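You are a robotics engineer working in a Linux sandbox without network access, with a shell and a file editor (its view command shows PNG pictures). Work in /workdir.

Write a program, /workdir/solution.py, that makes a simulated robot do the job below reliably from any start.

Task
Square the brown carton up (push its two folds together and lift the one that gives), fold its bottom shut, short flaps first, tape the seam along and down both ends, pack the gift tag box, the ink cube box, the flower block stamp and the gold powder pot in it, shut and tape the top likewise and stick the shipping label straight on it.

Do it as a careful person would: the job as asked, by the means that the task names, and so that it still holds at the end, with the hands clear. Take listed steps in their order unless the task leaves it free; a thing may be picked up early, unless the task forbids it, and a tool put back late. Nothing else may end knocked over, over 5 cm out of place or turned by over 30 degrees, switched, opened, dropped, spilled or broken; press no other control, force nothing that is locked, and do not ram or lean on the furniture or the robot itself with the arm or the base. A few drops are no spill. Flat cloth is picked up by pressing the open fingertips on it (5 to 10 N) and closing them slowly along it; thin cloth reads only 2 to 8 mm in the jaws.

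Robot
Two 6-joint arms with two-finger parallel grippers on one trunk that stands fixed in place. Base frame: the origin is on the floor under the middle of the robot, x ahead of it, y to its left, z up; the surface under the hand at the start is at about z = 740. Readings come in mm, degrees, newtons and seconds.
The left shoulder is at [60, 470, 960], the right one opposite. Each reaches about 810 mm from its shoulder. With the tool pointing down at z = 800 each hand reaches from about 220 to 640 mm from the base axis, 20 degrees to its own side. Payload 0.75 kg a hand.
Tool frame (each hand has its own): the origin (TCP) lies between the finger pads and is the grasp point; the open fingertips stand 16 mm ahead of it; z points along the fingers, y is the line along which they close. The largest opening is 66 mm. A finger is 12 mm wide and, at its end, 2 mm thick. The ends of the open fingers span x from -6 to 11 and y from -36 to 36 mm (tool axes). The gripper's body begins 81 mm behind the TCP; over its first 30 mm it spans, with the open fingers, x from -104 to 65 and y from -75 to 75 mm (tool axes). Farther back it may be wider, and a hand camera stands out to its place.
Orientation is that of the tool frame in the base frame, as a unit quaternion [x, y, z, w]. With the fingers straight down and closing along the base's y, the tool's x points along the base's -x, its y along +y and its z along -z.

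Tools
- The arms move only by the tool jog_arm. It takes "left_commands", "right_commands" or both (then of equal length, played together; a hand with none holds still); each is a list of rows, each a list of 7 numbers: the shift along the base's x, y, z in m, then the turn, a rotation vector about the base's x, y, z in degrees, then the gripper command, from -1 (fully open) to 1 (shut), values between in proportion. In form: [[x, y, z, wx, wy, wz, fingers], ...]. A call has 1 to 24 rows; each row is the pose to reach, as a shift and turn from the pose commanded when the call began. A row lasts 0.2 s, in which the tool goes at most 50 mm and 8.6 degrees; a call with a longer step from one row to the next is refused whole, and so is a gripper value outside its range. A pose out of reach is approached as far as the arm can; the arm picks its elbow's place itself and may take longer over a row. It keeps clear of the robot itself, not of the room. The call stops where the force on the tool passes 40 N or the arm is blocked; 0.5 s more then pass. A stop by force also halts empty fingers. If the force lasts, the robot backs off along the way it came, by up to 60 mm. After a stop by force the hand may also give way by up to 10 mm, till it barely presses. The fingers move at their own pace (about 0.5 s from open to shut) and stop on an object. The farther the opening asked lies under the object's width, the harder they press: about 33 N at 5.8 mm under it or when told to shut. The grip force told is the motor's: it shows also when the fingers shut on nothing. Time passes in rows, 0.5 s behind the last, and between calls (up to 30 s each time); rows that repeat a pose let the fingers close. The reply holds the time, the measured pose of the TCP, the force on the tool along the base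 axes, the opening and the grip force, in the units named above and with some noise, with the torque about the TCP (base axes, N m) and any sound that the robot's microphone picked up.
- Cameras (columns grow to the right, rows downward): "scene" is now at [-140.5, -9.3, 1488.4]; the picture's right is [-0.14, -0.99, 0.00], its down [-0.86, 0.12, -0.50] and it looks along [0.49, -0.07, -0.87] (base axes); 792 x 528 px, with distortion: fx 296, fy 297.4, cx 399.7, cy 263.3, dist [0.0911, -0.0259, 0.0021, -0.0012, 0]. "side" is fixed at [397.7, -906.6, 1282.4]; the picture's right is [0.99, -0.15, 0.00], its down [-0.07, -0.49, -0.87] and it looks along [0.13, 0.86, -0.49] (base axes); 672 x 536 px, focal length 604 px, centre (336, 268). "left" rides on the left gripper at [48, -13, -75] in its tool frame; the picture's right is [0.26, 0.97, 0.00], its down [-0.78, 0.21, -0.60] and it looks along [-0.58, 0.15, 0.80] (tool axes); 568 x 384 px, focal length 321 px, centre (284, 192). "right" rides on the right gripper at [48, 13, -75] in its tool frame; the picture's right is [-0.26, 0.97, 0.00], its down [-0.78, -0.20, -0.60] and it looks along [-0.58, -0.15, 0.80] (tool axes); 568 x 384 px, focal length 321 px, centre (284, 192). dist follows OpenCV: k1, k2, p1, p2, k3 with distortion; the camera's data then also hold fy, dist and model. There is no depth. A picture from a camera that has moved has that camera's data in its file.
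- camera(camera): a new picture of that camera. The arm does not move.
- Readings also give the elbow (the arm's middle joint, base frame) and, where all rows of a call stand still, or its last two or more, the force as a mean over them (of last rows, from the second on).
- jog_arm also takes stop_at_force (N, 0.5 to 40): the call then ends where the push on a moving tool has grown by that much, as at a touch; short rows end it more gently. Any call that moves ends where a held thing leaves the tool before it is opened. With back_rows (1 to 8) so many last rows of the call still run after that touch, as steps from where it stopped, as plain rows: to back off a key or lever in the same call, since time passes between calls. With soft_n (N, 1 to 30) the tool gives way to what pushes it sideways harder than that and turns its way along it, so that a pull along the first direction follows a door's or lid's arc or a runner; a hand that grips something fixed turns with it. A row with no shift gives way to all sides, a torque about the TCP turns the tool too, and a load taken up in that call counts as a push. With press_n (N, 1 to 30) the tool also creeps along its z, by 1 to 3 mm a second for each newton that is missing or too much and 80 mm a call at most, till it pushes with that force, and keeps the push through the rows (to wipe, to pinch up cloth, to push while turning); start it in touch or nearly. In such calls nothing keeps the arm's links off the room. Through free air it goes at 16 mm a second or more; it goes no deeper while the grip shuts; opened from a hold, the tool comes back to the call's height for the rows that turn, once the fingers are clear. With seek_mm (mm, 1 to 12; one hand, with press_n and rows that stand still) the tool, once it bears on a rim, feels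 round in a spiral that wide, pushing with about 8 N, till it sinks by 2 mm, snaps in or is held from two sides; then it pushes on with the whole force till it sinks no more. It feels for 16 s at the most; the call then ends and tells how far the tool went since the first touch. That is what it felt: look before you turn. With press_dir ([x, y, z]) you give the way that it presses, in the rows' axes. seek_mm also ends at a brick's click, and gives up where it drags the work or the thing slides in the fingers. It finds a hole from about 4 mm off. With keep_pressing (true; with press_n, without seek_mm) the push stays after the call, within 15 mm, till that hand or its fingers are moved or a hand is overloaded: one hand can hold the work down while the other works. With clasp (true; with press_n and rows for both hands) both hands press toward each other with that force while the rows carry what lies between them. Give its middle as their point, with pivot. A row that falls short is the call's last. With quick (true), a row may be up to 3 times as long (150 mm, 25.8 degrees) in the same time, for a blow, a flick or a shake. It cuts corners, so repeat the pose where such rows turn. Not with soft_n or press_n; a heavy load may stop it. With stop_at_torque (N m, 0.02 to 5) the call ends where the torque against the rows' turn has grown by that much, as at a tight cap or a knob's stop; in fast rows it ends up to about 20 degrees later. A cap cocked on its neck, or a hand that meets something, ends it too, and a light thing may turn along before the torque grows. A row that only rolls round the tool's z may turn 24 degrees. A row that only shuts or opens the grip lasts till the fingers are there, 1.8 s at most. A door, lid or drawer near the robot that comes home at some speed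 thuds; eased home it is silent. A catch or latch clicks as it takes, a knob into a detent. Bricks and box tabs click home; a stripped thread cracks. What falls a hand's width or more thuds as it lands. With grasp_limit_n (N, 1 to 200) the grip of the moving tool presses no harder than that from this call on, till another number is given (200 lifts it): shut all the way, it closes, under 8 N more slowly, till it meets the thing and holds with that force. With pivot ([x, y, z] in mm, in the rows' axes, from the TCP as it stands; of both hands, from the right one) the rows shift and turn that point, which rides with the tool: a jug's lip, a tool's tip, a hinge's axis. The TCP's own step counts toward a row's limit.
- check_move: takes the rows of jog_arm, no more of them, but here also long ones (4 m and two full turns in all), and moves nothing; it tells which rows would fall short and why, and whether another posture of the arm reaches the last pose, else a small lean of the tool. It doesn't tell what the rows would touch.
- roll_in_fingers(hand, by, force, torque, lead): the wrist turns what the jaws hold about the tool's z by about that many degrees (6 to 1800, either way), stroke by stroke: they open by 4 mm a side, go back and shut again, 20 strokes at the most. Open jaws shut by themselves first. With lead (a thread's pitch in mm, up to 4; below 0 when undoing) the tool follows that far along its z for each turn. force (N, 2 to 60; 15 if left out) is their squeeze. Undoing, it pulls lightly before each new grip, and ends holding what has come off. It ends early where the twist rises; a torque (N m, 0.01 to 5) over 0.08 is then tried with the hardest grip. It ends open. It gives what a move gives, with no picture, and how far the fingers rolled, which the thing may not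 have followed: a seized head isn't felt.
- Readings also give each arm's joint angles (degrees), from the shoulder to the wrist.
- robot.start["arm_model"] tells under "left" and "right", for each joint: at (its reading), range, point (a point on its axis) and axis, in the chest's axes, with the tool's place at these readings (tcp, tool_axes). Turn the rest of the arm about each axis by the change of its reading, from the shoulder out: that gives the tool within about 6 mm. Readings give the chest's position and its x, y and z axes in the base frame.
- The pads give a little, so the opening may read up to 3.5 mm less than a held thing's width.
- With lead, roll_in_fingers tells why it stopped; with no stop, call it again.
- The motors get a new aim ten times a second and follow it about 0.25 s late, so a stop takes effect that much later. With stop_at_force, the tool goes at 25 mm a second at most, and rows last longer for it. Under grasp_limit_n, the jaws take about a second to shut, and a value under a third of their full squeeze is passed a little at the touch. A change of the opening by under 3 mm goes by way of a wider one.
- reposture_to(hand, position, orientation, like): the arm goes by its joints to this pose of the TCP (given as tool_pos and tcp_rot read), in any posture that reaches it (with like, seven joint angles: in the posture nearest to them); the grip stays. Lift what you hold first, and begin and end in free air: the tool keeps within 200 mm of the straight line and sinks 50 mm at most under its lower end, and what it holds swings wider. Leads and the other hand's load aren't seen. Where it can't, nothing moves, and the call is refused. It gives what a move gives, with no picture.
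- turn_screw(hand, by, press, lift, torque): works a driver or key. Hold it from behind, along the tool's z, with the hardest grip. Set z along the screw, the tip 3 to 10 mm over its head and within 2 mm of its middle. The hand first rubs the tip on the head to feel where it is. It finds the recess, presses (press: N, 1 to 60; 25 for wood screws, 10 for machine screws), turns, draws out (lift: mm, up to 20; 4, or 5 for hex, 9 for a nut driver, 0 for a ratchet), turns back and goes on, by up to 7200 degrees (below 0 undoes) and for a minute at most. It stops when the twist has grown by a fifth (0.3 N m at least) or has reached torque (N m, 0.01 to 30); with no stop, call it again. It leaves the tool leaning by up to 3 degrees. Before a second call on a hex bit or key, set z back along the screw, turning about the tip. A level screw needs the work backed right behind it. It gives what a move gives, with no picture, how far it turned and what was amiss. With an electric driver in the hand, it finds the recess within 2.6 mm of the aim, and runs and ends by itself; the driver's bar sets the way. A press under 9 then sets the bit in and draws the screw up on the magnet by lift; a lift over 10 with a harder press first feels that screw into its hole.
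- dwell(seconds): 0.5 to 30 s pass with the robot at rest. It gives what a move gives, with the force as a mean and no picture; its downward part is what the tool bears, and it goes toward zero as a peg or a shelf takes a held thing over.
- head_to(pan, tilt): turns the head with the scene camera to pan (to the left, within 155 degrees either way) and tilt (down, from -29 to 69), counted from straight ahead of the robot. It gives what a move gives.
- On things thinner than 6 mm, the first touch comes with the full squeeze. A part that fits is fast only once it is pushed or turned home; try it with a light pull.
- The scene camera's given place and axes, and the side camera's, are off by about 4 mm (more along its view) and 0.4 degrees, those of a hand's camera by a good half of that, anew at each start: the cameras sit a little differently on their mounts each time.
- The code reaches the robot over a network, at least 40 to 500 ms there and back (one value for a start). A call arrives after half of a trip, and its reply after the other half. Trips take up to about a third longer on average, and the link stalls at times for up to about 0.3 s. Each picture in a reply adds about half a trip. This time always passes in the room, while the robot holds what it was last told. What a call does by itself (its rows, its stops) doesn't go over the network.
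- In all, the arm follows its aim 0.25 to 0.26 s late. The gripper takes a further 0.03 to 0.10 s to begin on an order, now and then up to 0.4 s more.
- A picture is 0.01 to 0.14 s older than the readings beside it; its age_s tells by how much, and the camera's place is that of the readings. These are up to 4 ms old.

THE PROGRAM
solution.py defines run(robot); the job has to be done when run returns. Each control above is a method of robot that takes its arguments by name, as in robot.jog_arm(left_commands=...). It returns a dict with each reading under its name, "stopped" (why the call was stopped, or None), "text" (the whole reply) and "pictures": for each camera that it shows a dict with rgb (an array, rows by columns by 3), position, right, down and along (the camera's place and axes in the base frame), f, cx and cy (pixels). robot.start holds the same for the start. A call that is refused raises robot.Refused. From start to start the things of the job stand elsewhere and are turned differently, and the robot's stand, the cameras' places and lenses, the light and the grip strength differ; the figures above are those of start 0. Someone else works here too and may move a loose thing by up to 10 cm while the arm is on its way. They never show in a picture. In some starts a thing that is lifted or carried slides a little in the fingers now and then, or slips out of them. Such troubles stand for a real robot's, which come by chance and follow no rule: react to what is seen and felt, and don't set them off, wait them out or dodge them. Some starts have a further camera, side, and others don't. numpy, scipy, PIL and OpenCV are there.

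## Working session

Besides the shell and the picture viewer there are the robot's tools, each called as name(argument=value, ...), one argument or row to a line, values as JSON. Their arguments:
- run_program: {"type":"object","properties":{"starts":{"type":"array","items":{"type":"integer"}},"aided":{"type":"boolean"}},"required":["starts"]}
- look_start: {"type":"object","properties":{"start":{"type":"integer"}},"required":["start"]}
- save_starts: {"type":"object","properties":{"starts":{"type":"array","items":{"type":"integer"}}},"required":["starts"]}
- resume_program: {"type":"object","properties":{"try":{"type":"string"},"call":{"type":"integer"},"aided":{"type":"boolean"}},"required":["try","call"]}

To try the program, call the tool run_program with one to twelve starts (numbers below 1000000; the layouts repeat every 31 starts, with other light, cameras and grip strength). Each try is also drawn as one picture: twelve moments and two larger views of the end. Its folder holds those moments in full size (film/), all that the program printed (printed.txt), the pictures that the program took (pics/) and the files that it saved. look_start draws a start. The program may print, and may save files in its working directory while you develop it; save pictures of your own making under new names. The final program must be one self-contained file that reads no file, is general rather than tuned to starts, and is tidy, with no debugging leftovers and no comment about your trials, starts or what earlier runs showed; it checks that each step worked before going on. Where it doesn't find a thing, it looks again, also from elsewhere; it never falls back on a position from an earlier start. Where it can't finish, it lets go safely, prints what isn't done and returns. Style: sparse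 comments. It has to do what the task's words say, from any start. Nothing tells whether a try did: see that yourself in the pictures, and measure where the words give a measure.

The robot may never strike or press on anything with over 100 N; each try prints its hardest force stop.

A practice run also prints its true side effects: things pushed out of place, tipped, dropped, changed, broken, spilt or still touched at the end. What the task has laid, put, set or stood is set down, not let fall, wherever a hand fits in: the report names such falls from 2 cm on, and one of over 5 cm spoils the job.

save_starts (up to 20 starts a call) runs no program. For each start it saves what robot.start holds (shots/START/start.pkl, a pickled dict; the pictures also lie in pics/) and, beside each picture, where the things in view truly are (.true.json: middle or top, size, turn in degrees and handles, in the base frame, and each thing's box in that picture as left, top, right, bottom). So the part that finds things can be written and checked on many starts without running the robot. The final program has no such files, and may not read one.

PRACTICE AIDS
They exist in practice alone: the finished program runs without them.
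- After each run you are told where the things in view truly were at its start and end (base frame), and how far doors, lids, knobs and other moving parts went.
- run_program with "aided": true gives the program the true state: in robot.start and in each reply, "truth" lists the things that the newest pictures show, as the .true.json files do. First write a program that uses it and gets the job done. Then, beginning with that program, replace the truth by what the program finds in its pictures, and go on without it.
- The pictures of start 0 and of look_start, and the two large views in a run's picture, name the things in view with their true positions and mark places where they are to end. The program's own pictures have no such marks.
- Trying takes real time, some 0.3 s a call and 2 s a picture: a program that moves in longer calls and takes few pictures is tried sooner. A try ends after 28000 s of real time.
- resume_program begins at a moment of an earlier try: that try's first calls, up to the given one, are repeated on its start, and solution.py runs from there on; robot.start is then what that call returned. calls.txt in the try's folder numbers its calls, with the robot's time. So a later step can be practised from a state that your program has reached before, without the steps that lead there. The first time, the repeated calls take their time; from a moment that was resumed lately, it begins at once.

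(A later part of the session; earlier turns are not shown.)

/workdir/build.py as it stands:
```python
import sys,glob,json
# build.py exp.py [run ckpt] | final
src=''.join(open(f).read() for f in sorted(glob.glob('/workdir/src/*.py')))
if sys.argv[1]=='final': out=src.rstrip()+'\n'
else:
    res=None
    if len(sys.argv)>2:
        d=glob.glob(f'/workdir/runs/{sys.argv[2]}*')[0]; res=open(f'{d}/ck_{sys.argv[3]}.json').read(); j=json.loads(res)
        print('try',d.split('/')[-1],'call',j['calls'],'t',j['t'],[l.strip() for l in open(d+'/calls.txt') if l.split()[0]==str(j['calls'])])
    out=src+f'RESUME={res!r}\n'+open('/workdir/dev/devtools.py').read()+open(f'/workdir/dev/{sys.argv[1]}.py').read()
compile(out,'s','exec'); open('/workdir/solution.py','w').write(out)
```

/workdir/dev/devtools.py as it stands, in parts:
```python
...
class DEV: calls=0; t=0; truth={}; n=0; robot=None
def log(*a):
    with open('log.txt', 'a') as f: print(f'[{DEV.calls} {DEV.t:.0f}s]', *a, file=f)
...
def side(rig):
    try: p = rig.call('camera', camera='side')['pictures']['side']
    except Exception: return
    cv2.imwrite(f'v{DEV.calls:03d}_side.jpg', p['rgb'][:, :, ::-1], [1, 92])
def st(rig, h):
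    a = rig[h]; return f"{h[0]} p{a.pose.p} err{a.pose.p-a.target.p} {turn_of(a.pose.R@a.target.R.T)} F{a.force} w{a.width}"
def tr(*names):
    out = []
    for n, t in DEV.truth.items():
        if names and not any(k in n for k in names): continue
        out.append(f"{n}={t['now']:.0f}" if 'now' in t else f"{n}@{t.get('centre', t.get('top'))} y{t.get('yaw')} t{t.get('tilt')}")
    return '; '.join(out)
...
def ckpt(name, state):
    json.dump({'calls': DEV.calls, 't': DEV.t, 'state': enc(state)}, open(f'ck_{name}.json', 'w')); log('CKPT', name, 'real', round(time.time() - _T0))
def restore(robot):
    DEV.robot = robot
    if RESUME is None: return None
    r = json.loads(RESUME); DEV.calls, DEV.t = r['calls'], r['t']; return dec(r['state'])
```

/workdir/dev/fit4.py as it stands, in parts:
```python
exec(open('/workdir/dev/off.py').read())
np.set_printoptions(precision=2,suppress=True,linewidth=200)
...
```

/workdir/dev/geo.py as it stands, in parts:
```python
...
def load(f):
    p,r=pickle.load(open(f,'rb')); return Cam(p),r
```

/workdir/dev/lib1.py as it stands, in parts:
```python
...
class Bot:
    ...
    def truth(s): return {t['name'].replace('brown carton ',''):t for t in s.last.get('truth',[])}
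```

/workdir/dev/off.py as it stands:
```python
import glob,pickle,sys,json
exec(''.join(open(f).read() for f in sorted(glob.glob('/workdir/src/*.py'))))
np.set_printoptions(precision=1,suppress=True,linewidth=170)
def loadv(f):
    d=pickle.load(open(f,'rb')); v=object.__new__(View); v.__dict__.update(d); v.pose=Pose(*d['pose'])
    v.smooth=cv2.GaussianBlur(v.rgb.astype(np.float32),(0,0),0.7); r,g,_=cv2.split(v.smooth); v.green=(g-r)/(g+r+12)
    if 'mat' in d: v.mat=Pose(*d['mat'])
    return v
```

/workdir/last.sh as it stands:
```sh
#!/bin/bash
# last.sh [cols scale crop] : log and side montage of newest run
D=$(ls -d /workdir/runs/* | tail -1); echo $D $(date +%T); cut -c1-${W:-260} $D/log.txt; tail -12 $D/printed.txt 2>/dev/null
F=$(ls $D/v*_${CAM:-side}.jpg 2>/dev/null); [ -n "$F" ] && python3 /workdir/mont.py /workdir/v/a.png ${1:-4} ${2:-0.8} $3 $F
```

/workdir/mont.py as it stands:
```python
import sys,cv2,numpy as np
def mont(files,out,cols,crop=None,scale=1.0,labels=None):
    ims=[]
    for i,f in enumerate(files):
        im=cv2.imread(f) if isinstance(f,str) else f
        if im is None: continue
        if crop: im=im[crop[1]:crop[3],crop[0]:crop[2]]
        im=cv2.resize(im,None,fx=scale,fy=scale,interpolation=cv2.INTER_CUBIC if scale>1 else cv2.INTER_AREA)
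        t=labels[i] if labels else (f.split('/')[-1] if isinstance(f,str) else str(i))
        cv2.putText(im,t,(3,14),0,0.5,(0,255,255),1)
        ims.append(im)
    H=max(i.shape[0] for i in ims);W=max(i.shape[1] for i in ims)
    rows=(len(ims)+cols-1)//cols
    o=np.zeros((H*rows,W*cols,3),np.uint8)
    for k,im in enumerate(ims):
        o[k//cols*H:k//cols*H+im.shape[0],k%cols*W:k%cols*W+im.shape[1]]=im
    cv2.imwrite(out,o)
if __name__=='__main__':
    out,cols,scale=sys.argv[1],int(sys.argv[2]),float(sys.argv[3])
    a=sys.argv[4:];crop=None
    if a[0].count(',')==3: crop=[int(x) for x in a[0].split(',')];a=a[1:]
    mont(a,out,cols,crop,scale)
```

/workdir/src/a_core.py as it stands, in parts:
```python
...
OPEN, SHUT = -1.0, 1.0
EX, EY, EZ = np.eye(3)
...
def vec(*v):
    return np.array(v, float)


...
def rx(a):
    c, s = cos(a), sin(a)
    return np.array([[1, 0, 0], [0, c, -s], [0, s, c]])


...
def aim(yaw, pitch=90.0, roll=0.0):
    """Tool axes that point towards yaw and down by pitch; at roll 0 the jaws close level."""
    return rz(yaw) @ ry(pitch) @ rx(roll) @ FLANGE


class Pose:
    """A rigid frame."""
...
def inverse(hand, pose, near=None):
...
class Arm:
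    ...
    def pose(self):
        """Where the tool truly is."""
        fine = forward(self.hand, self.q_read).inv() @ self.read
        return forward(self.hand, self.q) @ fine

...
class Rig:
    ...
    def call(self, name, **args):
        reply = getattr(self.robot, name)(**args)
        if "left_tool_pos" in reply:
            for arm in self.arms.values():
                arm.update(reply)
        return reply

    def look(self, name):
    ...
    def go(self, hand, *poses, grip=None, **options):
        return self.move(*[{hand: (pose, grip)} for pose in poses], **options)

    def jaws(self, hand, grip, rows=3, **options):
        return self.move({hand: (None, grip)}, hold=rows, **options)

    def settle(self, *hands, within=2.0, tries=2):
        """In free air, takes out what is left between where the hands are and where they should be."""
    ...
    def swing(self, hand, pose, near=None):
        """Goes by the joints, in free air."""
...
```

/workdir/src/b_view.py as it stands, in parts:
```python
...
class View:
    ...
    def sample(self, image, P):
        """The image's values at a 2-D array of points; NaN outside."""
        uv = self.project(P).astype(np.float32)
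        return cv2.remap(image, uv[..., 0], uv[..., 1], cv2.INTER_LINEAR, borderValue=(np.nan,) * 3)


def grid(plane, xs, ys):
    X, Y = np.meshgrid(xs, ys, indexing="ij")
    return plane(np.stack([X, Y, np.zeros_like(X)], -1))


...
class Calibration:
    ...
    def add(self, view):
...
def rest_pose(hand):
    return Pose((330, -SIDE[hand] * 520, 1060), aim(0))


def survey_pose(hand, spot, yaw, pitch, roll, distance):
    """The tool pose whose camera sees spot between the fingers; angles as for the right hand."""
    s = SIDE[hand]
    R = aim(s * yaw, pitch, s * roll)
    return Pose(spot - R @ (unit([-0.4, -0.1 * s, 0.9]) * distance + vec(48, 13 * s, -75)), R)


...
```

View /workdir/start0/pics/000_side.png

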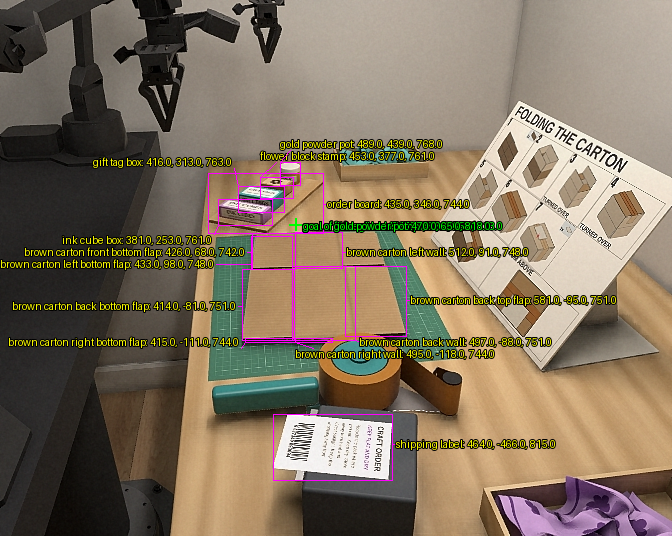

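View /workdir/start0/pics/000_scene.png

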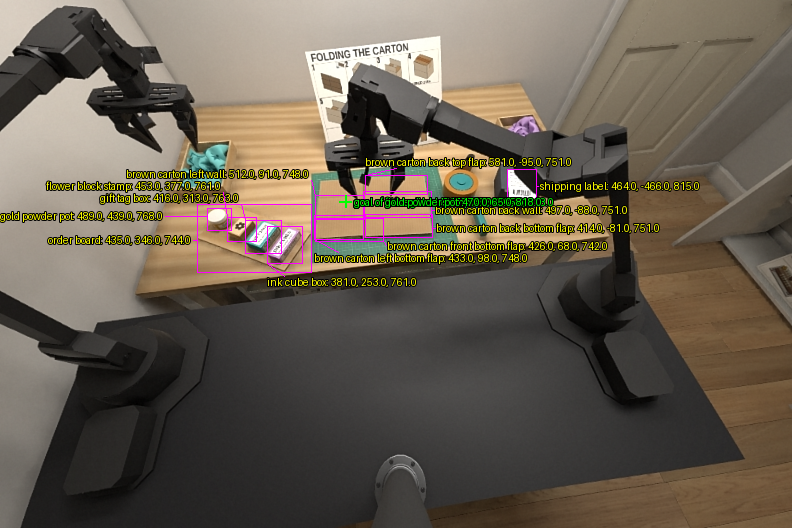

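```bash
cd /workdir && ls runs runs/009_start22 && cat runs/009_start22/log.txt | cut -c1-400 && cat shots/22/*/*scene*.true.json 2>/dev/null | head -c 3000; ls shots/22 shots/22/*
```

```text
runs:
002_start1
004_start0
005_start0
005_start22
006_start22
007_start22
008_start22
009_start22

runs/009_start22:
calls.txt
ck_free.json
ck_sq.json
film
film.png
log.txt
pics
printed.txt
solution.py
v039_side.jpg
v041_side.jpg
v043_side.jpg
v045_side.jpg
v047_side.jpg
v049_side.jpg
v051_side.jpg
v053_side.jpg
v054_scene.jpg
v054_scene.pkl
[39 59s] brown carton@[442.0, 132.0, 748.0] y-89.0 t3; left wall=2 | 6] err[ 2.9  5.1 -0.5] [ 0.3 -0.1  0.5] F[-5.4  9.5  5.5] w66.0 | 79.5] err[  5.2 -11.4  -5.5] [-0.9  0.3  0.1] F[ -1.3 -10.   -5.3] w66.0
[41 61s] brown carton@[445.0, 137.0, 749.0] y-89.0 t4; left wall=2 | 4] err[ 5.2  9.8 -0.7] [ 0.5 -0.1  0.8] F[-5.7 12.7  8. ] w66.0 | 83.1] err[ 10.3 -21.3  -6.9] [-2.1 -0.   0.4] F[-10.5 -25.    2. ] w66.0
[43 62s] brown carton@[447.0, 139.0, 742.0] y-89.0 t0; left wall=13 | 9] err[ 6.3 12.3 -1.2] [0.8 0.  1.2] F[-5.5 16.3 13.6] w66.0 | 88.1] err[ 14.2 -32.  -11.5] [-3.3 -0.2  0.8] F[  0.6 -24.2  -1. ] w66.0
[45 65s] brown carton@[442.0, 131.0, 744.0] y-89.0 t1; left wall=50 | 1] err[2.4 4.  1.6] [ 0.1 -0.4  0.5] F[1.9 4.  7.4] w66.0 | 6] err[ 4.8 -4.9  2.5] [-0.1 -0.6 -0.1] F[ 9.6  3.2 -0.7] w66.0
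[47 67s] brown carton@[442.0, 132.0, 746.0] y-89.0 t1; left wall=70 |  ] err[2.6 3.8 2.4] [-0.  -0.3  0.5] F[0.  4.2 8.9] w66.0 | 5] err[ 2.8 -3.1  0.1] [-0.1 -0.3  0.1] F[-7.6 -9.1  2.5] w66.0
[49 69s] brown carton@[441.0, 140.0, 792.0] y-89.0 t25; left wall=40 |  ] err[2.7 3.9 2.4] [-0.2 -0.3  0.5] F[0.1 3.5 8.5] w66.0 |  ] err[ 1.  -1.5 -0.5] [-0.2 -0.  -0.2] F[-7.6 -8.9  2. ] w66.0
[49 69s] CKPT sq real 35
[51 73s] brown carton@[442.0, 131.0, 742.0] y-89.0 t0; left wall=21 |  ] err[2.5 3.8 2.4] [-0.3 -0.2  0.5] F[0.1 3.6 9. ] w66.0 | 30.6] err[-0.1 -0.3 -0.7] [ 0.1 -0.   0.1] F[ 9.9  5.7 -4.6] w66.0
[53 78s]  | 60.8] err[2.2 1.2 0.8] [0.2 0.  0.2] F[-5.7 -0.6 -4. ] w66.0 | 59.6] err[ 1.  -0.4 -0.4] [-0.1  0.1  0. ] F[-6.8  1.  -6. ] w66.0
[54 78s] brown carton@[442.0, 131.0, 742.0] y-89.0 t0; gift tag box@[387.0, 454.0, 763.0] y160.0 t0; inside@[403.0, 130.0, 818.0] y-89.0 tNone; ink cube box@[411.0, 519.0, 761.0] y160.0 t0; flower block stamp@[362.0, 384.0, 761.0] y160.0 t0; gold powder pot@[337.0, 317.0, 768.0] y160.0 t0; shipping label@[464.0, -395.0, 815.0] y-90.0 t0; order board@[374.0, 418.0, 744.0] y160.0 t0; label feeder@[4
[54 78s] CKPT free real 49
{"time_s": 0.0, "things": [{"name": "brown carton", "centre": [440.0, 125.0, 742.0], "size": [210.0, 91.0, 4.0], "yaw": -90.0, "tilt": 0, "foot_top_z": [740.0, 743.0]}, {"name": "gift tag box", "centre": [387.0, 454.0, 763.0], "size": [84.0, 52.0, 30.0], "yaw": 160.0, "tilt": 0, "foot_top_z": [748.0, 778.0], "box": [166, 334, 219, 380]}, {"name": "brown carton inside", "top": [400.0, 125.0, 818.0], "size": [198.0, 138.0], "yaw": -90.0}, {"name": "ink cube box", "centre": [411.0, 519.0, 761.0], "size": [104.0, 38.0, 26.0], "yaw": 160.0, "tilt": 0, "foot_top_z": [748.0, 774.0], "box": [139, 325, 193, 374]}, {"name":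 "flower block stamp", "centre": [362.0, 384.0, 761.0], "size": [62.0, 42.0, 27.0], "yaw": 160.0, "tilt": 0, "foot_top_z": [748.0, 775.0], "box": [202, 349, 240, 383]}, {"name": "gold powder pot", "centre": [337.0, 317.0, 768.0], "size": [48.0, 48.0, 41.0], "yaw": 160.0, "tilt": 0, "foot_top_z": [748.0, 789.0], "box": [235, 358, 263, 388]}, {"name": "shipping label", "centre": [464.0, -395.0, 815.0], "size": [76.0, 114.0, 0.0], "yaw": -90.0, "tilt": 0, "foot_top_z": [814.0, 816.0], "box": [580, 310, 587, 328]}, {"name": "brown carton back bottom flap", "centre": [356.0, -25.0, 751.0], "handles": [[326.0, -59.0, 751.0]], "moves": "turns", "axis": [0.0, -1.0, 0.0], "pivot": [394.0, -25.0, 751.0], "now": 0.0, "shut_open": [90.0, 0.0], "box": [362, 350, 455, 382]}, {"name": "brown carton right bottom flap", "centre": [360.0, -55.0, 744.0], "handles": [[330.0, -31.0, 744.0]], "moves": "turns", "axis": [0.0, 1.0, -0.03], "pivot": [398.0, -55.0, 744.0], "now": -0.0, "shut_open": [90.0, 0.0]}, {"name": "brown carton front bottom flap", "centre": [356.0, 125.0, 742.0], "handles": [[326.0, 159.0, 742.0]], "moves": "turns", "axis": [0.0, 1.0, 0.0], "pivot": [394.0, 125.0, 742.0], "now": 0.0, "shut_open": [90.0, 0.0], "box": [293, 354, 387, 386]}, {"name": "brown carton back wall", "centre": [440.0, -25.0, 751.0], "moves": "turns", "axis": [-1.0, 0.0, 0.0], "pivot": [440.0, -130.0, 749.0], "now": 178.0, "shut_open": [90.0, 0.0], "box": [362, 318, 453, 352]}, {"name": "brown carton left bottom flap", "centre": [360.0, 155.0, 748.0], "handles": [[330.0, 131.0, 749.0]], "moves": "turns", "axis": [0.0, -1.0, 0.03], "pivot": [398.0, 155.0, 748.0], "now": 0.0, "shut_open": [90.0, 0.0], "box": [292, 350, 361, 384]}, {"name": "brown carton right wall", "centre": [440.0, -55.0, 744.0], "moves":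 "turns", "axis": [-1.0, 0.0, 0.0], "pivot": [440.0, 20.0, 743.0], "now": 2.0, "shut_open": [90.0, 0.0]}, {"name": "order board", "centre": [374.0, 418.0, 744.0], "size": [140.0, 290.0, 8.0], "yaw": 160.0, "tilt": 0, "foot_top_z": [740.0, 748.0], "box": [130, 323, 285, 418]}, {"name": "brown carton left wall", "centre": [440.0, 155.0, 748.0], "moves": "turns", "axis": [-1.0, 0.0, 0.0], "pivot": [440.0, 80.0, 749.0], "now": 2.0, "shut_open": [90.0, 0.0], "box": [297, 322, 363, 353]}, {"name": "brown carton back top flap", "centre": [524.0, -25.0, 751.0], "handles": [[55shots/22/start.pkl

shots/22:
pics
start.pkl

shots/22/pics:
000_left.json
000_left.png
000_left.true.json
000_right.json
000_right.png
000_right.true.json
000_scene.json
000_scene.png
000_scene.true.json
000_side.json
000_side.png
000_side.true.json
```

```bash
cd /workdir && python3 - <<'E'
import json
for s in (22,0):
  for c in ('scene','side'):
    try: j=json.load(open(f'shots/{s}/pics/000_{c}.true.json'))
    except: continue
    for t in j['things']:
        if 'carton' not in t['name'] and c=='side' or 'tape' in t['name']: print(s,c,t)
E
cat > dev/e7.py <<'E'
def run(robot):
    S=restore(robot); rig=S['rig']
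    side(rig); log(DEV.truth.get('tape gun'))
    g=vec(*DEV.truth['tape gun']['centre'])
    for spot,ang in (((0,0,0),(20,55,0,270)),((100,0,0),(20,55,0,190)),((120,0,0),(80,15,180,200)),((-60,0,0),(70,15,180,230))):
        p=survey_pose('right',g+vec(*spot),*ang)
        log(p.p, inverse('right',p))
        if inverse('right',p) is None: continue
        rig.swing('right',p); rig.look('right')
    rig.swing('right',rest_pose('right'))
E
python3 build.py e7 006 cal
```

```text
22 side {'name': 'gift tag box', 'centre': [387.0, 454.0, 763.0], 'size': [84.0, 52.0, 30.0], 'yaw': 160.0, 'tilt': 0, 'foot_top_z': [748.0, 778.0], 'box': [98, 209, 150, 239]}
22 side {'name': 'ink cube box', 'centre': [411.0, 519.0, 761.0], 'size': [104.0, 38.0, 26.0], 'yaw': 160.0, 'tilt': 0, 'foot_top_z': [748.0, 774.0], 'box': [96, 200, 144, 223]}
22 side {'name': 'flower block stamp', 'centre': [362.0, 384.0, 761.0], 'size': [62.0, 42.0, 27.0], 'yaw': 160.0, 'tilt': 0, 'foot_top_z': [748.0, 775.0], 'box': [103, 227, 144, 253]}
22 side {'name': 'gold powder pot', 'centre': [337.0, 317.0, 768.0], 'size': [48.0, 48.0, 41.0], 'yaw': 160.0, 'tilt': 0, 'foot_top_z': [748.0, 789.0], 'box': [105, 237, 138, 272]}
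22 side {'name': 'shipping label', 'centre': [464.0, -395.0, 815.0], 'size': [76.0, 114.0, 0.0], 'yaw': -90.0, 'tilt': 0, 'foot_top_z': [814.0, 816.0], 'box': [428, 409, 577, 502]}
22 side {'name': 'order board', 'centre': [374.0, 418.0, 744.0], 'size': [140.0, 290.0, 8.0], 'yaw': 160.0, 'tilt': 0, 'foot_top_z': [740.0, 748.0], 'box': [91, 207, 169, 284]}
0 side {'name': 'gift tag box', 'centre': [416.0, 313.0, 763.0], 'size': [84.0, 52.0, 30.0], 'yaw': -30.0, 'tilt': 0, 'foot_top_z': [748.0, 778.0], 'box': [238, 186, 284, 212]}
0 side {'name': 'ink cube box', 'centre': [381.0, 253.0, 761.0], 'size': [104.0, 38.0, 26.0], 'yaw': -30.0, 'tilt': 0, 'foot_top_z': [748.0, 774.0], 'box': [218, 199, 272, 225]}
0 side {'name': 'flower block stamp', 'centre': [453.0, 377.0, 761.0], 'size': [62.0, 42.0, 27.0], 'yaw': -30.0, 'tilt': 0, 'foot_top_z': [748.0, 775.0], 'box': [260, 177, 293, 198]}
0 side {'name': 'gold powder pot', 'centre': [489.0, 439.0, 768.0], 'size': [48.0, 48.0, 41.0], 'yaw': -30.0, 'tilt': 0, 'foot_top_z': [748.0, 789.0], 'box': [280, 162, 300, 185]}
0 side {'name': 'shipping label', 'centre': [464.0, -466.0, 815.0], 'size': [76.0, 114.0, 0.0], 'yaw': -106.0, 'tilt': 0, 'foot_top_z': [814.0, 816.0], 'box': [273, 414, 392, 480]}
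0 side {'name': 'order board', 'centre': [435.0, 346.0, 744.0], 'size': [140.0, 290.0, 8.0], 'yaw': -30.0, 'tilt': 0, 'foot_top_z': [740.0, 748.0], 'box': [208, 173, 323, 233]}
try 006_start22 call 32 t 48.5 ['32 48.7 s camera']
```

```bash
cd /workdir && grep -il "tape" shots/*/pics/*.true.json | head -3; grep -rhi "gun" runs/*/log.txt runs/*/printed.txt | cut -c1-100 | head -5; python3 - <<'E'
import json,glob
seen=set()
for f in sorted(glob.glob('/workdir/shots/*/pics/*.true.json')):
    for t in json.load(open(f))['things']:
        if t['name'] not in seen and 'carton' not in t['name']:
            seen.add(t['name']); print(f[15:],t)
E
cat runs/009_start22/log.txt | grep -o "tape[^;]*" | head
```

```text
shots/10/pics/000_left.true.json
shots/10/pics/000_right.true.json
shots/10/pics/000_scene.true.json
[32 48s] brown carton@[440.0, 125.0, 742.0] y-90.0 t0; gift tag box@[387.0, 454.0, 763.0] y160.0 t0;
[54 78s] brown carton@[442.0, 131.0, 742.0] y-89.0 t0; gift tag box@[387.0, 454.0, 763.0] y160.0 t0;
[{"name": "brown carton", "centre": [510.0, 61.0, 742.0], "size": [210.0, 91.0, 4.0], "yaw": -95.0, 
0/pics/000_left.true.json {'name': 'gift tag box', 'centre': [416.0, 313.0, 763.0], 'size': [84.0, 52.0, 30.0], 'yaw': -30.0, 'tilt': 0, 'foot_top_z': [748.0, 778.0], 'box': [206, 0, 224, 10]}
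0/pics/000_left.true.json {'name': 'ink cube box', 'centre': [381.0, 253.0, 761.0], 'size': [104.0, 38.0, 26.0], 'yaw': -30.0, 'tilt': 0, 'foot_top_z': [748.0, 774.0]}
0/pics/000_left.true.json {'name': 'flower block stamp', 'centre': [453.0, 377.0, 761.0], 'size': [62.0, 42.0, 27.0], 'yaw': -30.0, 'tilt': 0, 'foot_top_z': [748.0, 775.0], 'box': [245, 0, 318, 55]}
0/pics/000_left.true.json {'name': 'gold powder pot', 'centre': [489.0, 439.0, 768.0], 'size': [48.0, 48.0, 41.0], 'yaw': -30.0, 'tilt': 0, 'foot_top_z': [748.0, 789.0], 'box': [304, 43, 351, 97]}
0/pics/000_left.true.json {'name': 'shipping label', 'centre': [464.0, -466.0, 815.0], 'size': [76.0, 114.0, 0.0], 'yaw': -106.0, 'tilt': 0, 'foot_top_z': [814.0, 816.0]}
0/pics/000_left.true.json {'name': 'order board', 'centre': [435.0, 346.0, 744.0], 'size': [140.0, 290.0, 8.0], 'yaw': -30.0, 'tilt': 0, 'foot_top_z': [740.0, 748.0], 'box': [177, 0, 392, 123]}
10/pics/000_left.true.json {'name': 'teal tape gun', 'centre': [419.0, -214.0, 769.0], 'size': [307.0, 125.0, 58.0], 'yaw': -10.0, 'tilt': 0, 'foot_top_z': [740.0, 798.0], 'handles': [[324.0, -215.0, 769.0]]}
tape gun@[450.0, -240.0, 769.0] y0.0 t0
```

```bash
cd /workdir && sed -i "s/side(rig); log(DEV.truth.get('tape gun'))/rig.look('scene'); log(DEV.truth.get('teal tape gun'))/; s/DEV.truth\['tape gun'\]/DEV.truth['teal tape gun']/" dev/e7.py && python3 build.py e7 006 cal
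```

```text
try 006_start22 call 32 t 48.5 ['32 48.7 s camera']
```

resume_program(
  try="006_start22",
  call=32,
  aided=true,
)

```text
start 22: the program ran to its end; ended at 59 s after 10 calls; force stops 2, the hardest at 50 N; side effects: none; picture: runs/010_start22/film.png
truly, at the start (base frame, mm): brown carton middle [440.0, 125.0, 742.0], turned -90.0 degrees; gift tag box middle [387.0, 454.0, 763.0], turned 160.0 degrees; brown carton inside top [400.0, 125.0, 818.0], turned -90.0 degrees; ink cube box middle [411.0, 519.0, 761.0], turned 160.0 degrees; flower block stamp middle [362.0, 384.0, 761.0], turned 160.0 degrees; gold powder pot middle [337.0, 317.0, 768.0], turned 160.0 degrees; shipping label middle [464.0, -395.0, 815.0], turned -90.0 degrees; brown carton back bottom flap middle [356.0, -25.0, 751.0], turned to 0.0 degrees (shut 90.0, open 0.0); brown carton right bottom flap middle [360.0, -55.0, 744.0], turned to -0.0 degrees (shut 90.0, open 0.0); brown carton front bottom flap middle [356.0, 125.0, 742.0], turned to 0.0 degrees (shut 90.0, open 0.0); brown carton back wall middle [440.0, -25.0, 751.0], turned to 178.0 degrees (shut 90.0, open 0.0); brown carton left bottom flap middle [360.0, 155.0, 748.0], turned to 0.0 degrees (shut 90.0, open 0.0); brown carton right wall middle [440.0, -55.0, 744.0], turned to 2.0 degrees (shut 90.0, open 0.0); order board middle [374.0, 418.0, 744.0], turned 160.0 degrees; brown carton left wall middle [440.0, 155.0, 748.0], turned to 2.0 degrees (shut 90.0, open 0.0); brown carton back top flap middle [524.0, -25.0, 751.0], turned to 0.0 degrees (shut 90.0, open 0.0)
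truly, at the end (base frame, mm): brown carton middle [440.0, 125.0, 742.0], turned -90.0 degrees; gift tag box middle [387.0, 454.0, 763.0], turned 160.0 degrees; brown carton inside top [400.0, 125.0, 818.0], turned -90.0 degrees; ink cube box middle [411.0, 519.0, 761.0], turned 160.0 degrees; flower block stamp middle [362.0, 384.0, 761.0], turned 160.0 degrees; gold powder pot middle [337.0, 317.0, 768.0], turned 160.0 degrees; shipping label middle [446.0, -397.0, 815.0], turned -75.0 degrees; label feeder middle [471.0, -390.0, 777.0], turned -75.0 degrees; order board middle [374.0, 418.0, 744.0], turned 160.0 degrees; teal tape gun middle [450.0, -240.0, 769.0], turned 0.0 degrees; purple napkin middle [670.0, -535.0, 766.0], its own corners [[572.0, -467.0, 747.0], [628.0, -554.0, 793.0], [742.0, -592.0, 769.0], [725.0, -467.0, 754.0]], 29% lying open
truly, parts that move: brown carton back bottom flap turns from 90 (shut) to 0 (open) degrees: 0 at the start, 0 to 0 on the way, 0 at the end; brown carton right bottom flap turns from 90 (shut) to 0 (open) degrees: -0 at the start, -0 to -0 on the way, -0 at the end; brown carton front bottom flap turns from 90 (shut) to 0 (open) degrees: 0 at the start, 0 to 0 on the way, 0 at the end; brown carton back wall turns from 90 (shut) to 0 (open) degrees: 178 at the start, 178 to 178 on the way, 178 at the end; brown carton left bottom flap turns from 90 (shut) to 0 (open) degrees: 0 at the start, 0 to 0 on the way, 0 at the end; brown carton right wall turns from 90 (shut) to 0 (open) degrees: 2 at the start, 2 to 2 on the way, 2 at the end; brown carton left wall turns from 90 (shut) to 0 (open) degrees: 2 at the start, 2 to 2 on the way, 2 at the end; brown carton back top flap turns from 90 (shut) to 0 (open)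 degrees: 0 at the start, 0 to 0 on the way, 0 at the end
```

```bash
cd /workdir && CAM=right ./last.sh 2 1.3
```

```text
/workdir/runs/010_start22 16:38:21
[33 48s] {'name': 'teal tape gun', 'centre': [450.0, -240.0, 769.0], 'size': [307.0, 125.0, 58.0], 'yaw': 0.0, 'tilt': 0, 'foot_top_z': [740.0, 798.0], 'handles': [[356.0, -257.0, 769.0]]}
[33 48s] [ 306.2 -277.1  873.6] [ 48.   -9.  148.5 -61.4  17.8  83.8]
[35 51s] [ 473.1 -261.4  832.6] [ 29.   19.  120.4 -41.3   7.8  48.4]
[37 53s] [ 560.7 -334.5  828.3] [-6.7 50.8 87.3 82.3 76.7 43.2]
[38 55s]   text: stops so far: 1, the hardest at 41 N
[38 55s]   text: stopped (right hand): the force on the tool passed its limit at 41 N (the readings are from after the stop); the commanded pose is now the measured one
[39 55s] [ 359.3 -354.3  847.1] [-15.8  28.5 142.5  91.8  74.5   9.3]
[40 57s]   text: stops so far: 2, the hardest at 50 N
[40 57s]   text: stopped (right hand): the force on the tool passed its limit at 50 N (the readings are from after the stop); the commanded pose is now the measured one
[42 59s]   text: stops so far: 2, the hardest at 50 N
```

View /workdir/v/a.png

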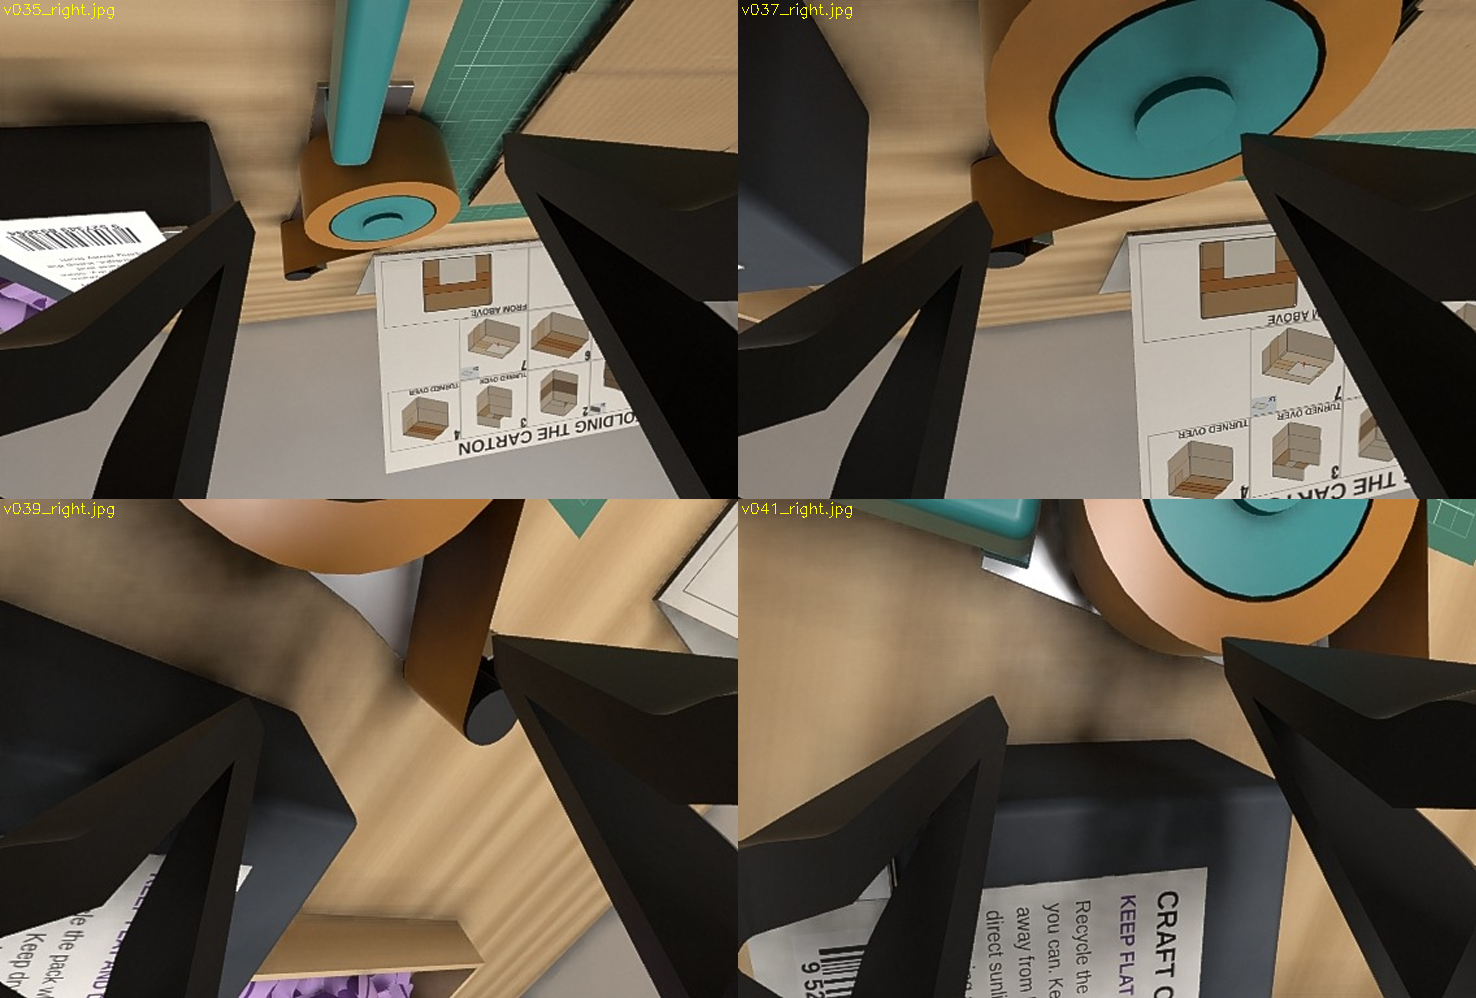

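```bash
cd /workdir && cat >> dev/devtools.py <<'E'
def tip(p,R): return Pose(vec(*p)-R@vec(2.5,0,16),R)
E
cat > dev/e7.py <<'E'
def gun(): return tr('tape')+' '+str([t.get('handles') for n,t in DEV.truth.items() if 'tape' in n])
def run(robot):
    S=restore(robot); rig=S['rig']
    g=vec(450,-240,769)
    for spot,ang in (((90,0,0),(0,60,170,270)),((-20,0,0),(0,60,170,290)),((130,0,0),(30,40,170,260))):
        p=survey_pose('right',g+vec(*spot),*ang)
        log(p.p, inverse('right',p))
        if inverse('right',p) is None: continue
        rig.swing('right',p); rig.look('right')
    H=vec(356+35,-257,762); R=aim(0,90)
    rig.swing('right',Pose(H+EZ*120,R)); rig.go('right',Pose(H+EZ*50,R)); rig.settle('right'); rig.look('right')
    rig.go('right',Pose(H,R),speed=12); log(st(rig,'right')); ckpt('at',S)
    rig.jaws('right',SHUT,5); log(st(rig,'right')); rig.look('right'); log(gun())
    rig['right'].load=(0.4,vec(-70,15,0))
    rig.go('right',Pose(H+EZ*30,R),speed=8); side(rig); log(gun(),st(rig,'right'))
    rig.go('right',Pose(H+EZ*200,R),speed=20); side(rig); rig.look('right'); log(gun(),st(rig,'right'))
    r=rig.call('dwell',seconds=1); log(r['right_contact_force'],r['right_ft_torque'],r['right_finger_force'])
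    ckpt('up',S)
    rig.go('right',Pose((400,-150,1000),rx(90)@R),speed=20); side(rig); rig.look('right'); rig.look('scene'); log(gun(),st(rig,'right'),rig['right'].q)
    ckpt('upright',S)
E
python3 build.py e7 006 cal
```

```text
try 006_start22 call 32 t 48.5 ['32 48.7 s camera']
```

resume_program(
  try="006_start22",
  call=32,
  aided=true,
)

```text
start 22: the program ran to its end; ended at 76 s after 22 calls; force stops 0; side effects: wc gun is still touched; picture: runs/011_start22/film.png
truly, at the start (base frame, mm): brown carton middle [440.0, 125.0, 742.0], turned -90.0 degrees; gift tag box middle [387.0, 454.0, 763.0], turned 160.0 degrees; brown carton inside top [400.0, 125.0, 818.0], turned -90.0 degrees; ink cube box middle [411.0, 519.0, 761.0], turned 160.0 degrees; flower block stamp middle [362.0, 384.0, 761.0], turned 160.0 degrees; gold powder pot middle [337.0, 317.0, 768.0], turned 160.0 degrees; shipping label middle [464.0, -395.0, 815.0], turned -90.0 degrees; brown carton back bottom flap middle [356.0, -25.0, 751.0], turned to 0.0 degrees (shut 90.0, open 0.0); brown carton right bottom flap middle [360.0, -55.0, 744.0], turned to -0.0 degrees (shut 90.0, open 0.0); brown carton front bottom flap middle [356.0, 125.0, 742.0], turned to 0.0 degrees (shut 90.0, open 0.0); brown carton back wall middle [440.0, -25.0, 751.0], turned to 178.0 degrees (shut 90.0, open 0.0); brown carton left bottom flap middle [360.0, 155.0, 748.0], turned to 0.0 degrees (shut 90.0, open 0.0); brown carton right wall middle [440.0, -55.0, 744.0], turned to 2.0 degrees (shut 90.0, open 0.0); order board middle [374.0, 418.0, 744.0], turned 160.0 degrees; brown carton left wall middle [440.0, 155.0, 748.0], turned to 2.0 degrees (shut 90.0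, open 0.0); brown carton back top flap middle [524.0, -25.0, 751.0], turned to 0.0 degrees (shut 90.0, open 0.0)
truly, at the end (base frame, mm): brown carton middle [440.0, 125.0, 742.0], turned -90.0 degrees; gift tag box middle [387.0, 454.0, 763.0], turned 160.0 degrees; brown carton inside top [400.0, 125.0, 818.0], turned -90.0 degrees; ink cube box middle [411.0, 519.0, 761.0], turned 160.0 degrees; flower block stamp middle [362.0, 384.0, 761.0], turned 160.0 degrees; gold powder pot middle [337.0, 317.0, 768.0], turned 160.0 degrees; shipping label middle [464.0, -395.0, 815.0], turned -90.0 degrees; teal tape gun middle [456.0, -118.0, 1012.0], turned 37.0 degrees; brown carton right wall middle [440.0, -55.0, 744.0], turned to 2.0 degrees (shut 90.0, open 0.0); brown carton right bottom flap middle [360.0, -55.0, 744.0], turned to -0.0 degrees (shut 90.0, open 0.0); brown carton back wall middle [440.0, -25.0, 751.0], turned to 178.0 degrees (shut 90.0, open 0.0); brown carton back bottom flap middle [356.0, -25.0, 751.0], turned to 0.0 degrees (shut 90.0, open 0.0); brown carton right top flap middle [520.0, -55.0, 744.0], turned to -0.0 degrees (shut 90.0, open 0.0); brown carton back top flap middle [524.0, -25.0, 751.0], turned to 0.0 degrees (shut 90.0, open 0.0); label feeder middle [490.0, -395.0, 777.0], turned -90.0 degrees; order board middle [374.0, 418.0, 744.0], turned 160.0 degrees
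truly, parts that move: brown carton back bottom flap turns from 90 (shut) to 0 (open) degrees: 0 at the start, 0 to 0 on the way, 0 at the end; brown carton right bottom flap turns from 90 (shut) to 0 (open) degrees: -0 at the start, -0 to -0 on the way, -0 at the end; brown carton front bottom flap turns from 90 (shut) to 0 (open) degrees: 0 at the start, 0 to 0 on the way, 0 at the end; brown carton back wall turns from 90 (shut) to 0 (open) degrees: 178 at the start, 178 to 178 on the way, 178 at the end; brown carton left bottom flap turns from 90 (shut) to 0 (open) degrees: 0 at the start, 0 to 0 on the way, 0 at the end; brown carton right wall turns from 90 (shut) to 0 (open) degrees: 2 at the start, 2 to 2 on the way, 2 at the end; brown carton left wall turns from 90 (shut) to 0 (open) degrees: 2 at the start, 2 to 2 on the way, 2 at the end; brown carton back top flap turns from 90 (shut) to 0 (open) degrees: 0 at the start, 0 to 0 on the way, 0 at the end
```

```bash
cd /workdir && CAM=right ./last.sh 3 0.9; python3 mont.py v/b.png 3 0.8 $(ls -d runs/* | tail -1)/v*side.jpg
```

```text
/workdir/runs/011_start22 16:40:53
[32 48s] [ 509.  -243.4  948. ] [  33.    15.5   96.4  -22.8   44.6 -144. ]
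[34 51s] [ 397.1 -244.   967.9] [  43.6   -1.3  114.9  -28.    47.3 -130.6]
[36 53s] [ 507.1 -285.7  917.5] [ 18.9   9.6 122.2  98.2   8.6  64.5]
[42 63s] r p[ 389.4 -257.7  762.1] err[-1.6 -0.7  0.1] [-0.1 -0.   0.7] F[1.7 1.2 3. ] w66.0
[42 63s] CKPT at real 18
[43 65s] r p[ 388.8 -258.1  761. ] err[-2.2 -1.1 -1. ] [-0.2  0.1  0.7] F[-3.7 -3.3  4.8] w21.6
[44 65s] teal tape gun@[450.0, -239.0, 769.0] y0.0 t0 [[[356.0, -256.0, 769.0]]]
[46 67s] teal tape gun@[453.0, -236.0, 788.0] y1.0 t9 [[[361.0, -255.0, 804.0]]] r p[ 390.4 -257.1  790.9] err[-0.6 -0.1 -1.1] [-0.2  0.   0.7] F[-0.8 -0.3 -9. ] w21.6
[49 70s] teal tape gun@[450.0, -236.0, 929.0] y1.0 t36 [[[374.0, -254.0, 984.0]]] r p[ 391.  -256.9  957.9] err[ 0.   0.1 -4.1] [-0.4  0.2  0.6] F[  0.3  -0.6 -10. ] w21.6
[50 72s] [2.0, 0.8, -8.8] [0.04, 0.13, -0.01] 32.9
[50 72s] CKPT up real 34
[54 76s] teal tape gun@[456.0, -118.0, 1012.0] y37.0 t90 [[[381.0, -174.0, 997.0]]] r p[ 398.7 -150.3  995.3] err[-1.3 -0.3 -4.7] [-0.5  1.4  0.2] F[ 0.9 -0.5 -0.1] w21.6 [ 19.4  20.3 117.8 104.2  77.  -48.4]
[54 76s] CKPT upright real 44
```

View /workdir/v/a.png

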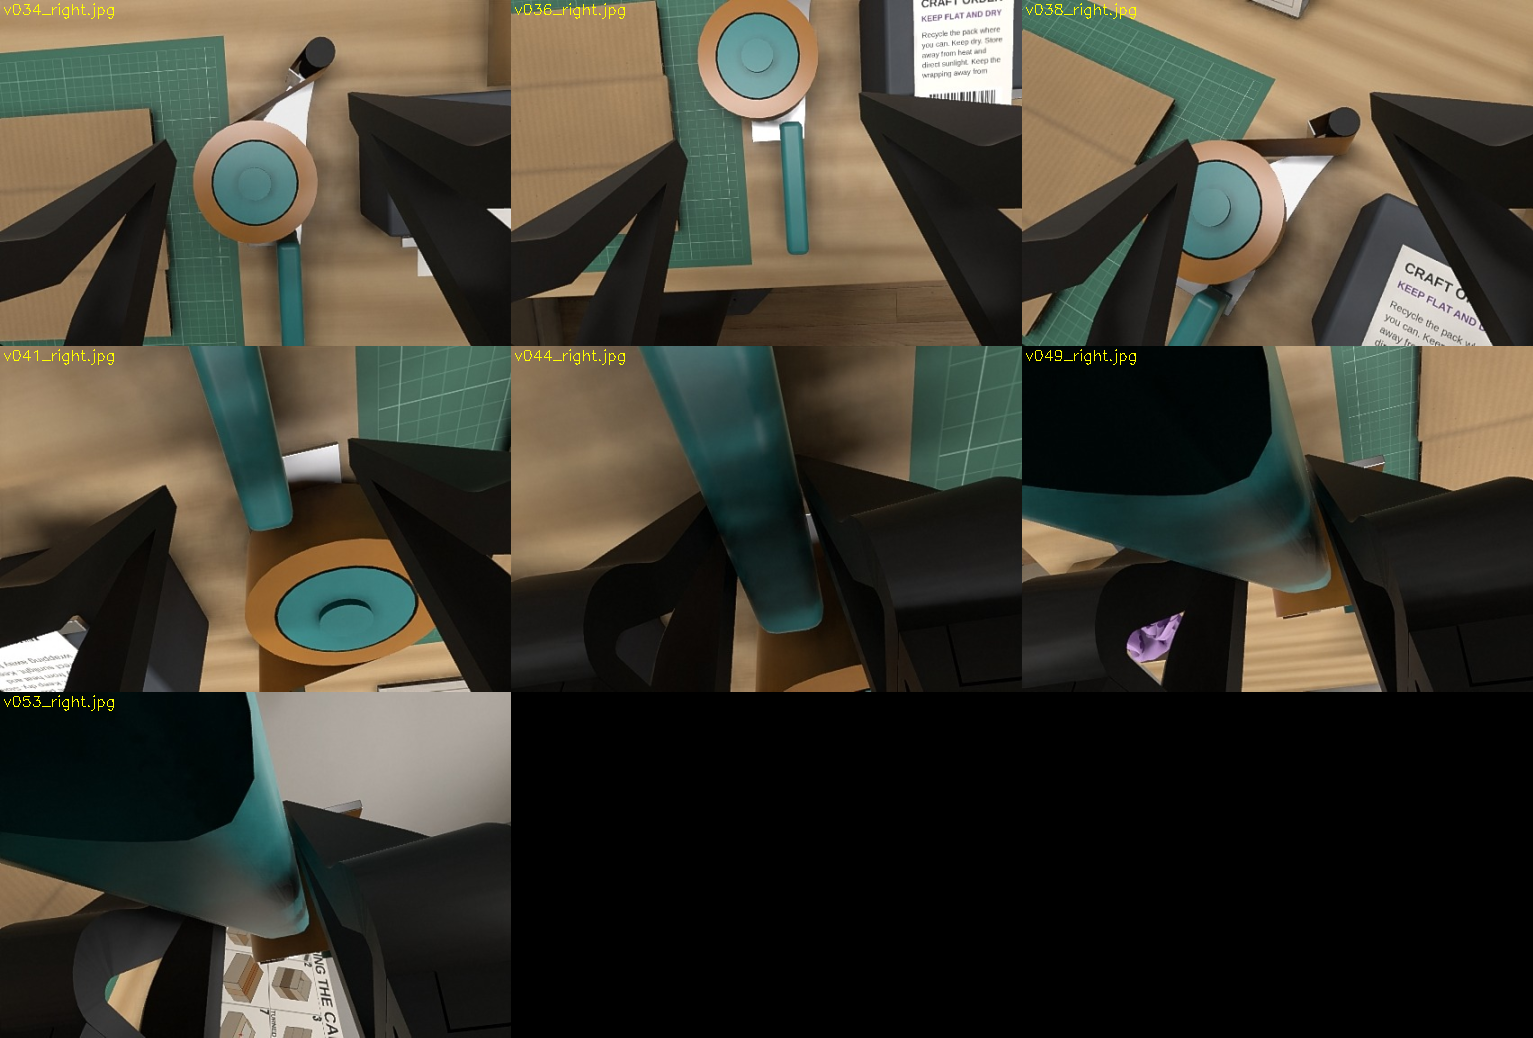

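```bash
cd /workdir && python3 - <<'E'
exec(open('dev/off.py').read())
D='runs/011_start22/'
ims=[]
for f,z in (('v034',793),('v038',793),('v036',784),('v034',743)):
    v=loadv(D+f+'_right.pkl')
    xs=np.arange(-80,270,1/3.); ys=np.arange(100,-60,-1/3.)
    im=np.nan_to_num(v.sample(v.rgb.astype(np.float32),grid(Pose((356,-257,z),np.eye(3)),xs,ys))).astype(np.uint8).transpose(1,0,2)[:,:,::-1].copy()
    for x in range(-80,270,20):
        cv2.line(im,((x+80)*3,0),((x+80)*3,8),(0,255,255)); cv2.putText(im,str(x),((x+80)*3-8,20),0,0.4,(0,255,255))
        for y in range(-40,100,20): cv2.circle(im,((x+80)*3,(100-y)*3),1,(0,0,255),-1)
    for y in range(-40,100,20): cv2.putText(im,str(y),(0,(100-y)*3+4),0,0.4,(0,255,255))
    ims.append(im); print(v.pose.p-(356,-257,740))
cv2.imwrite('v/a.png',np.vstack(ims[:3]))
E
```

```text
[160.1  11.4 301.2]
[130.2 -44.2 266.9]
[ 48.3  10.6 320.4]
[160.1  11.4 301.2]
```

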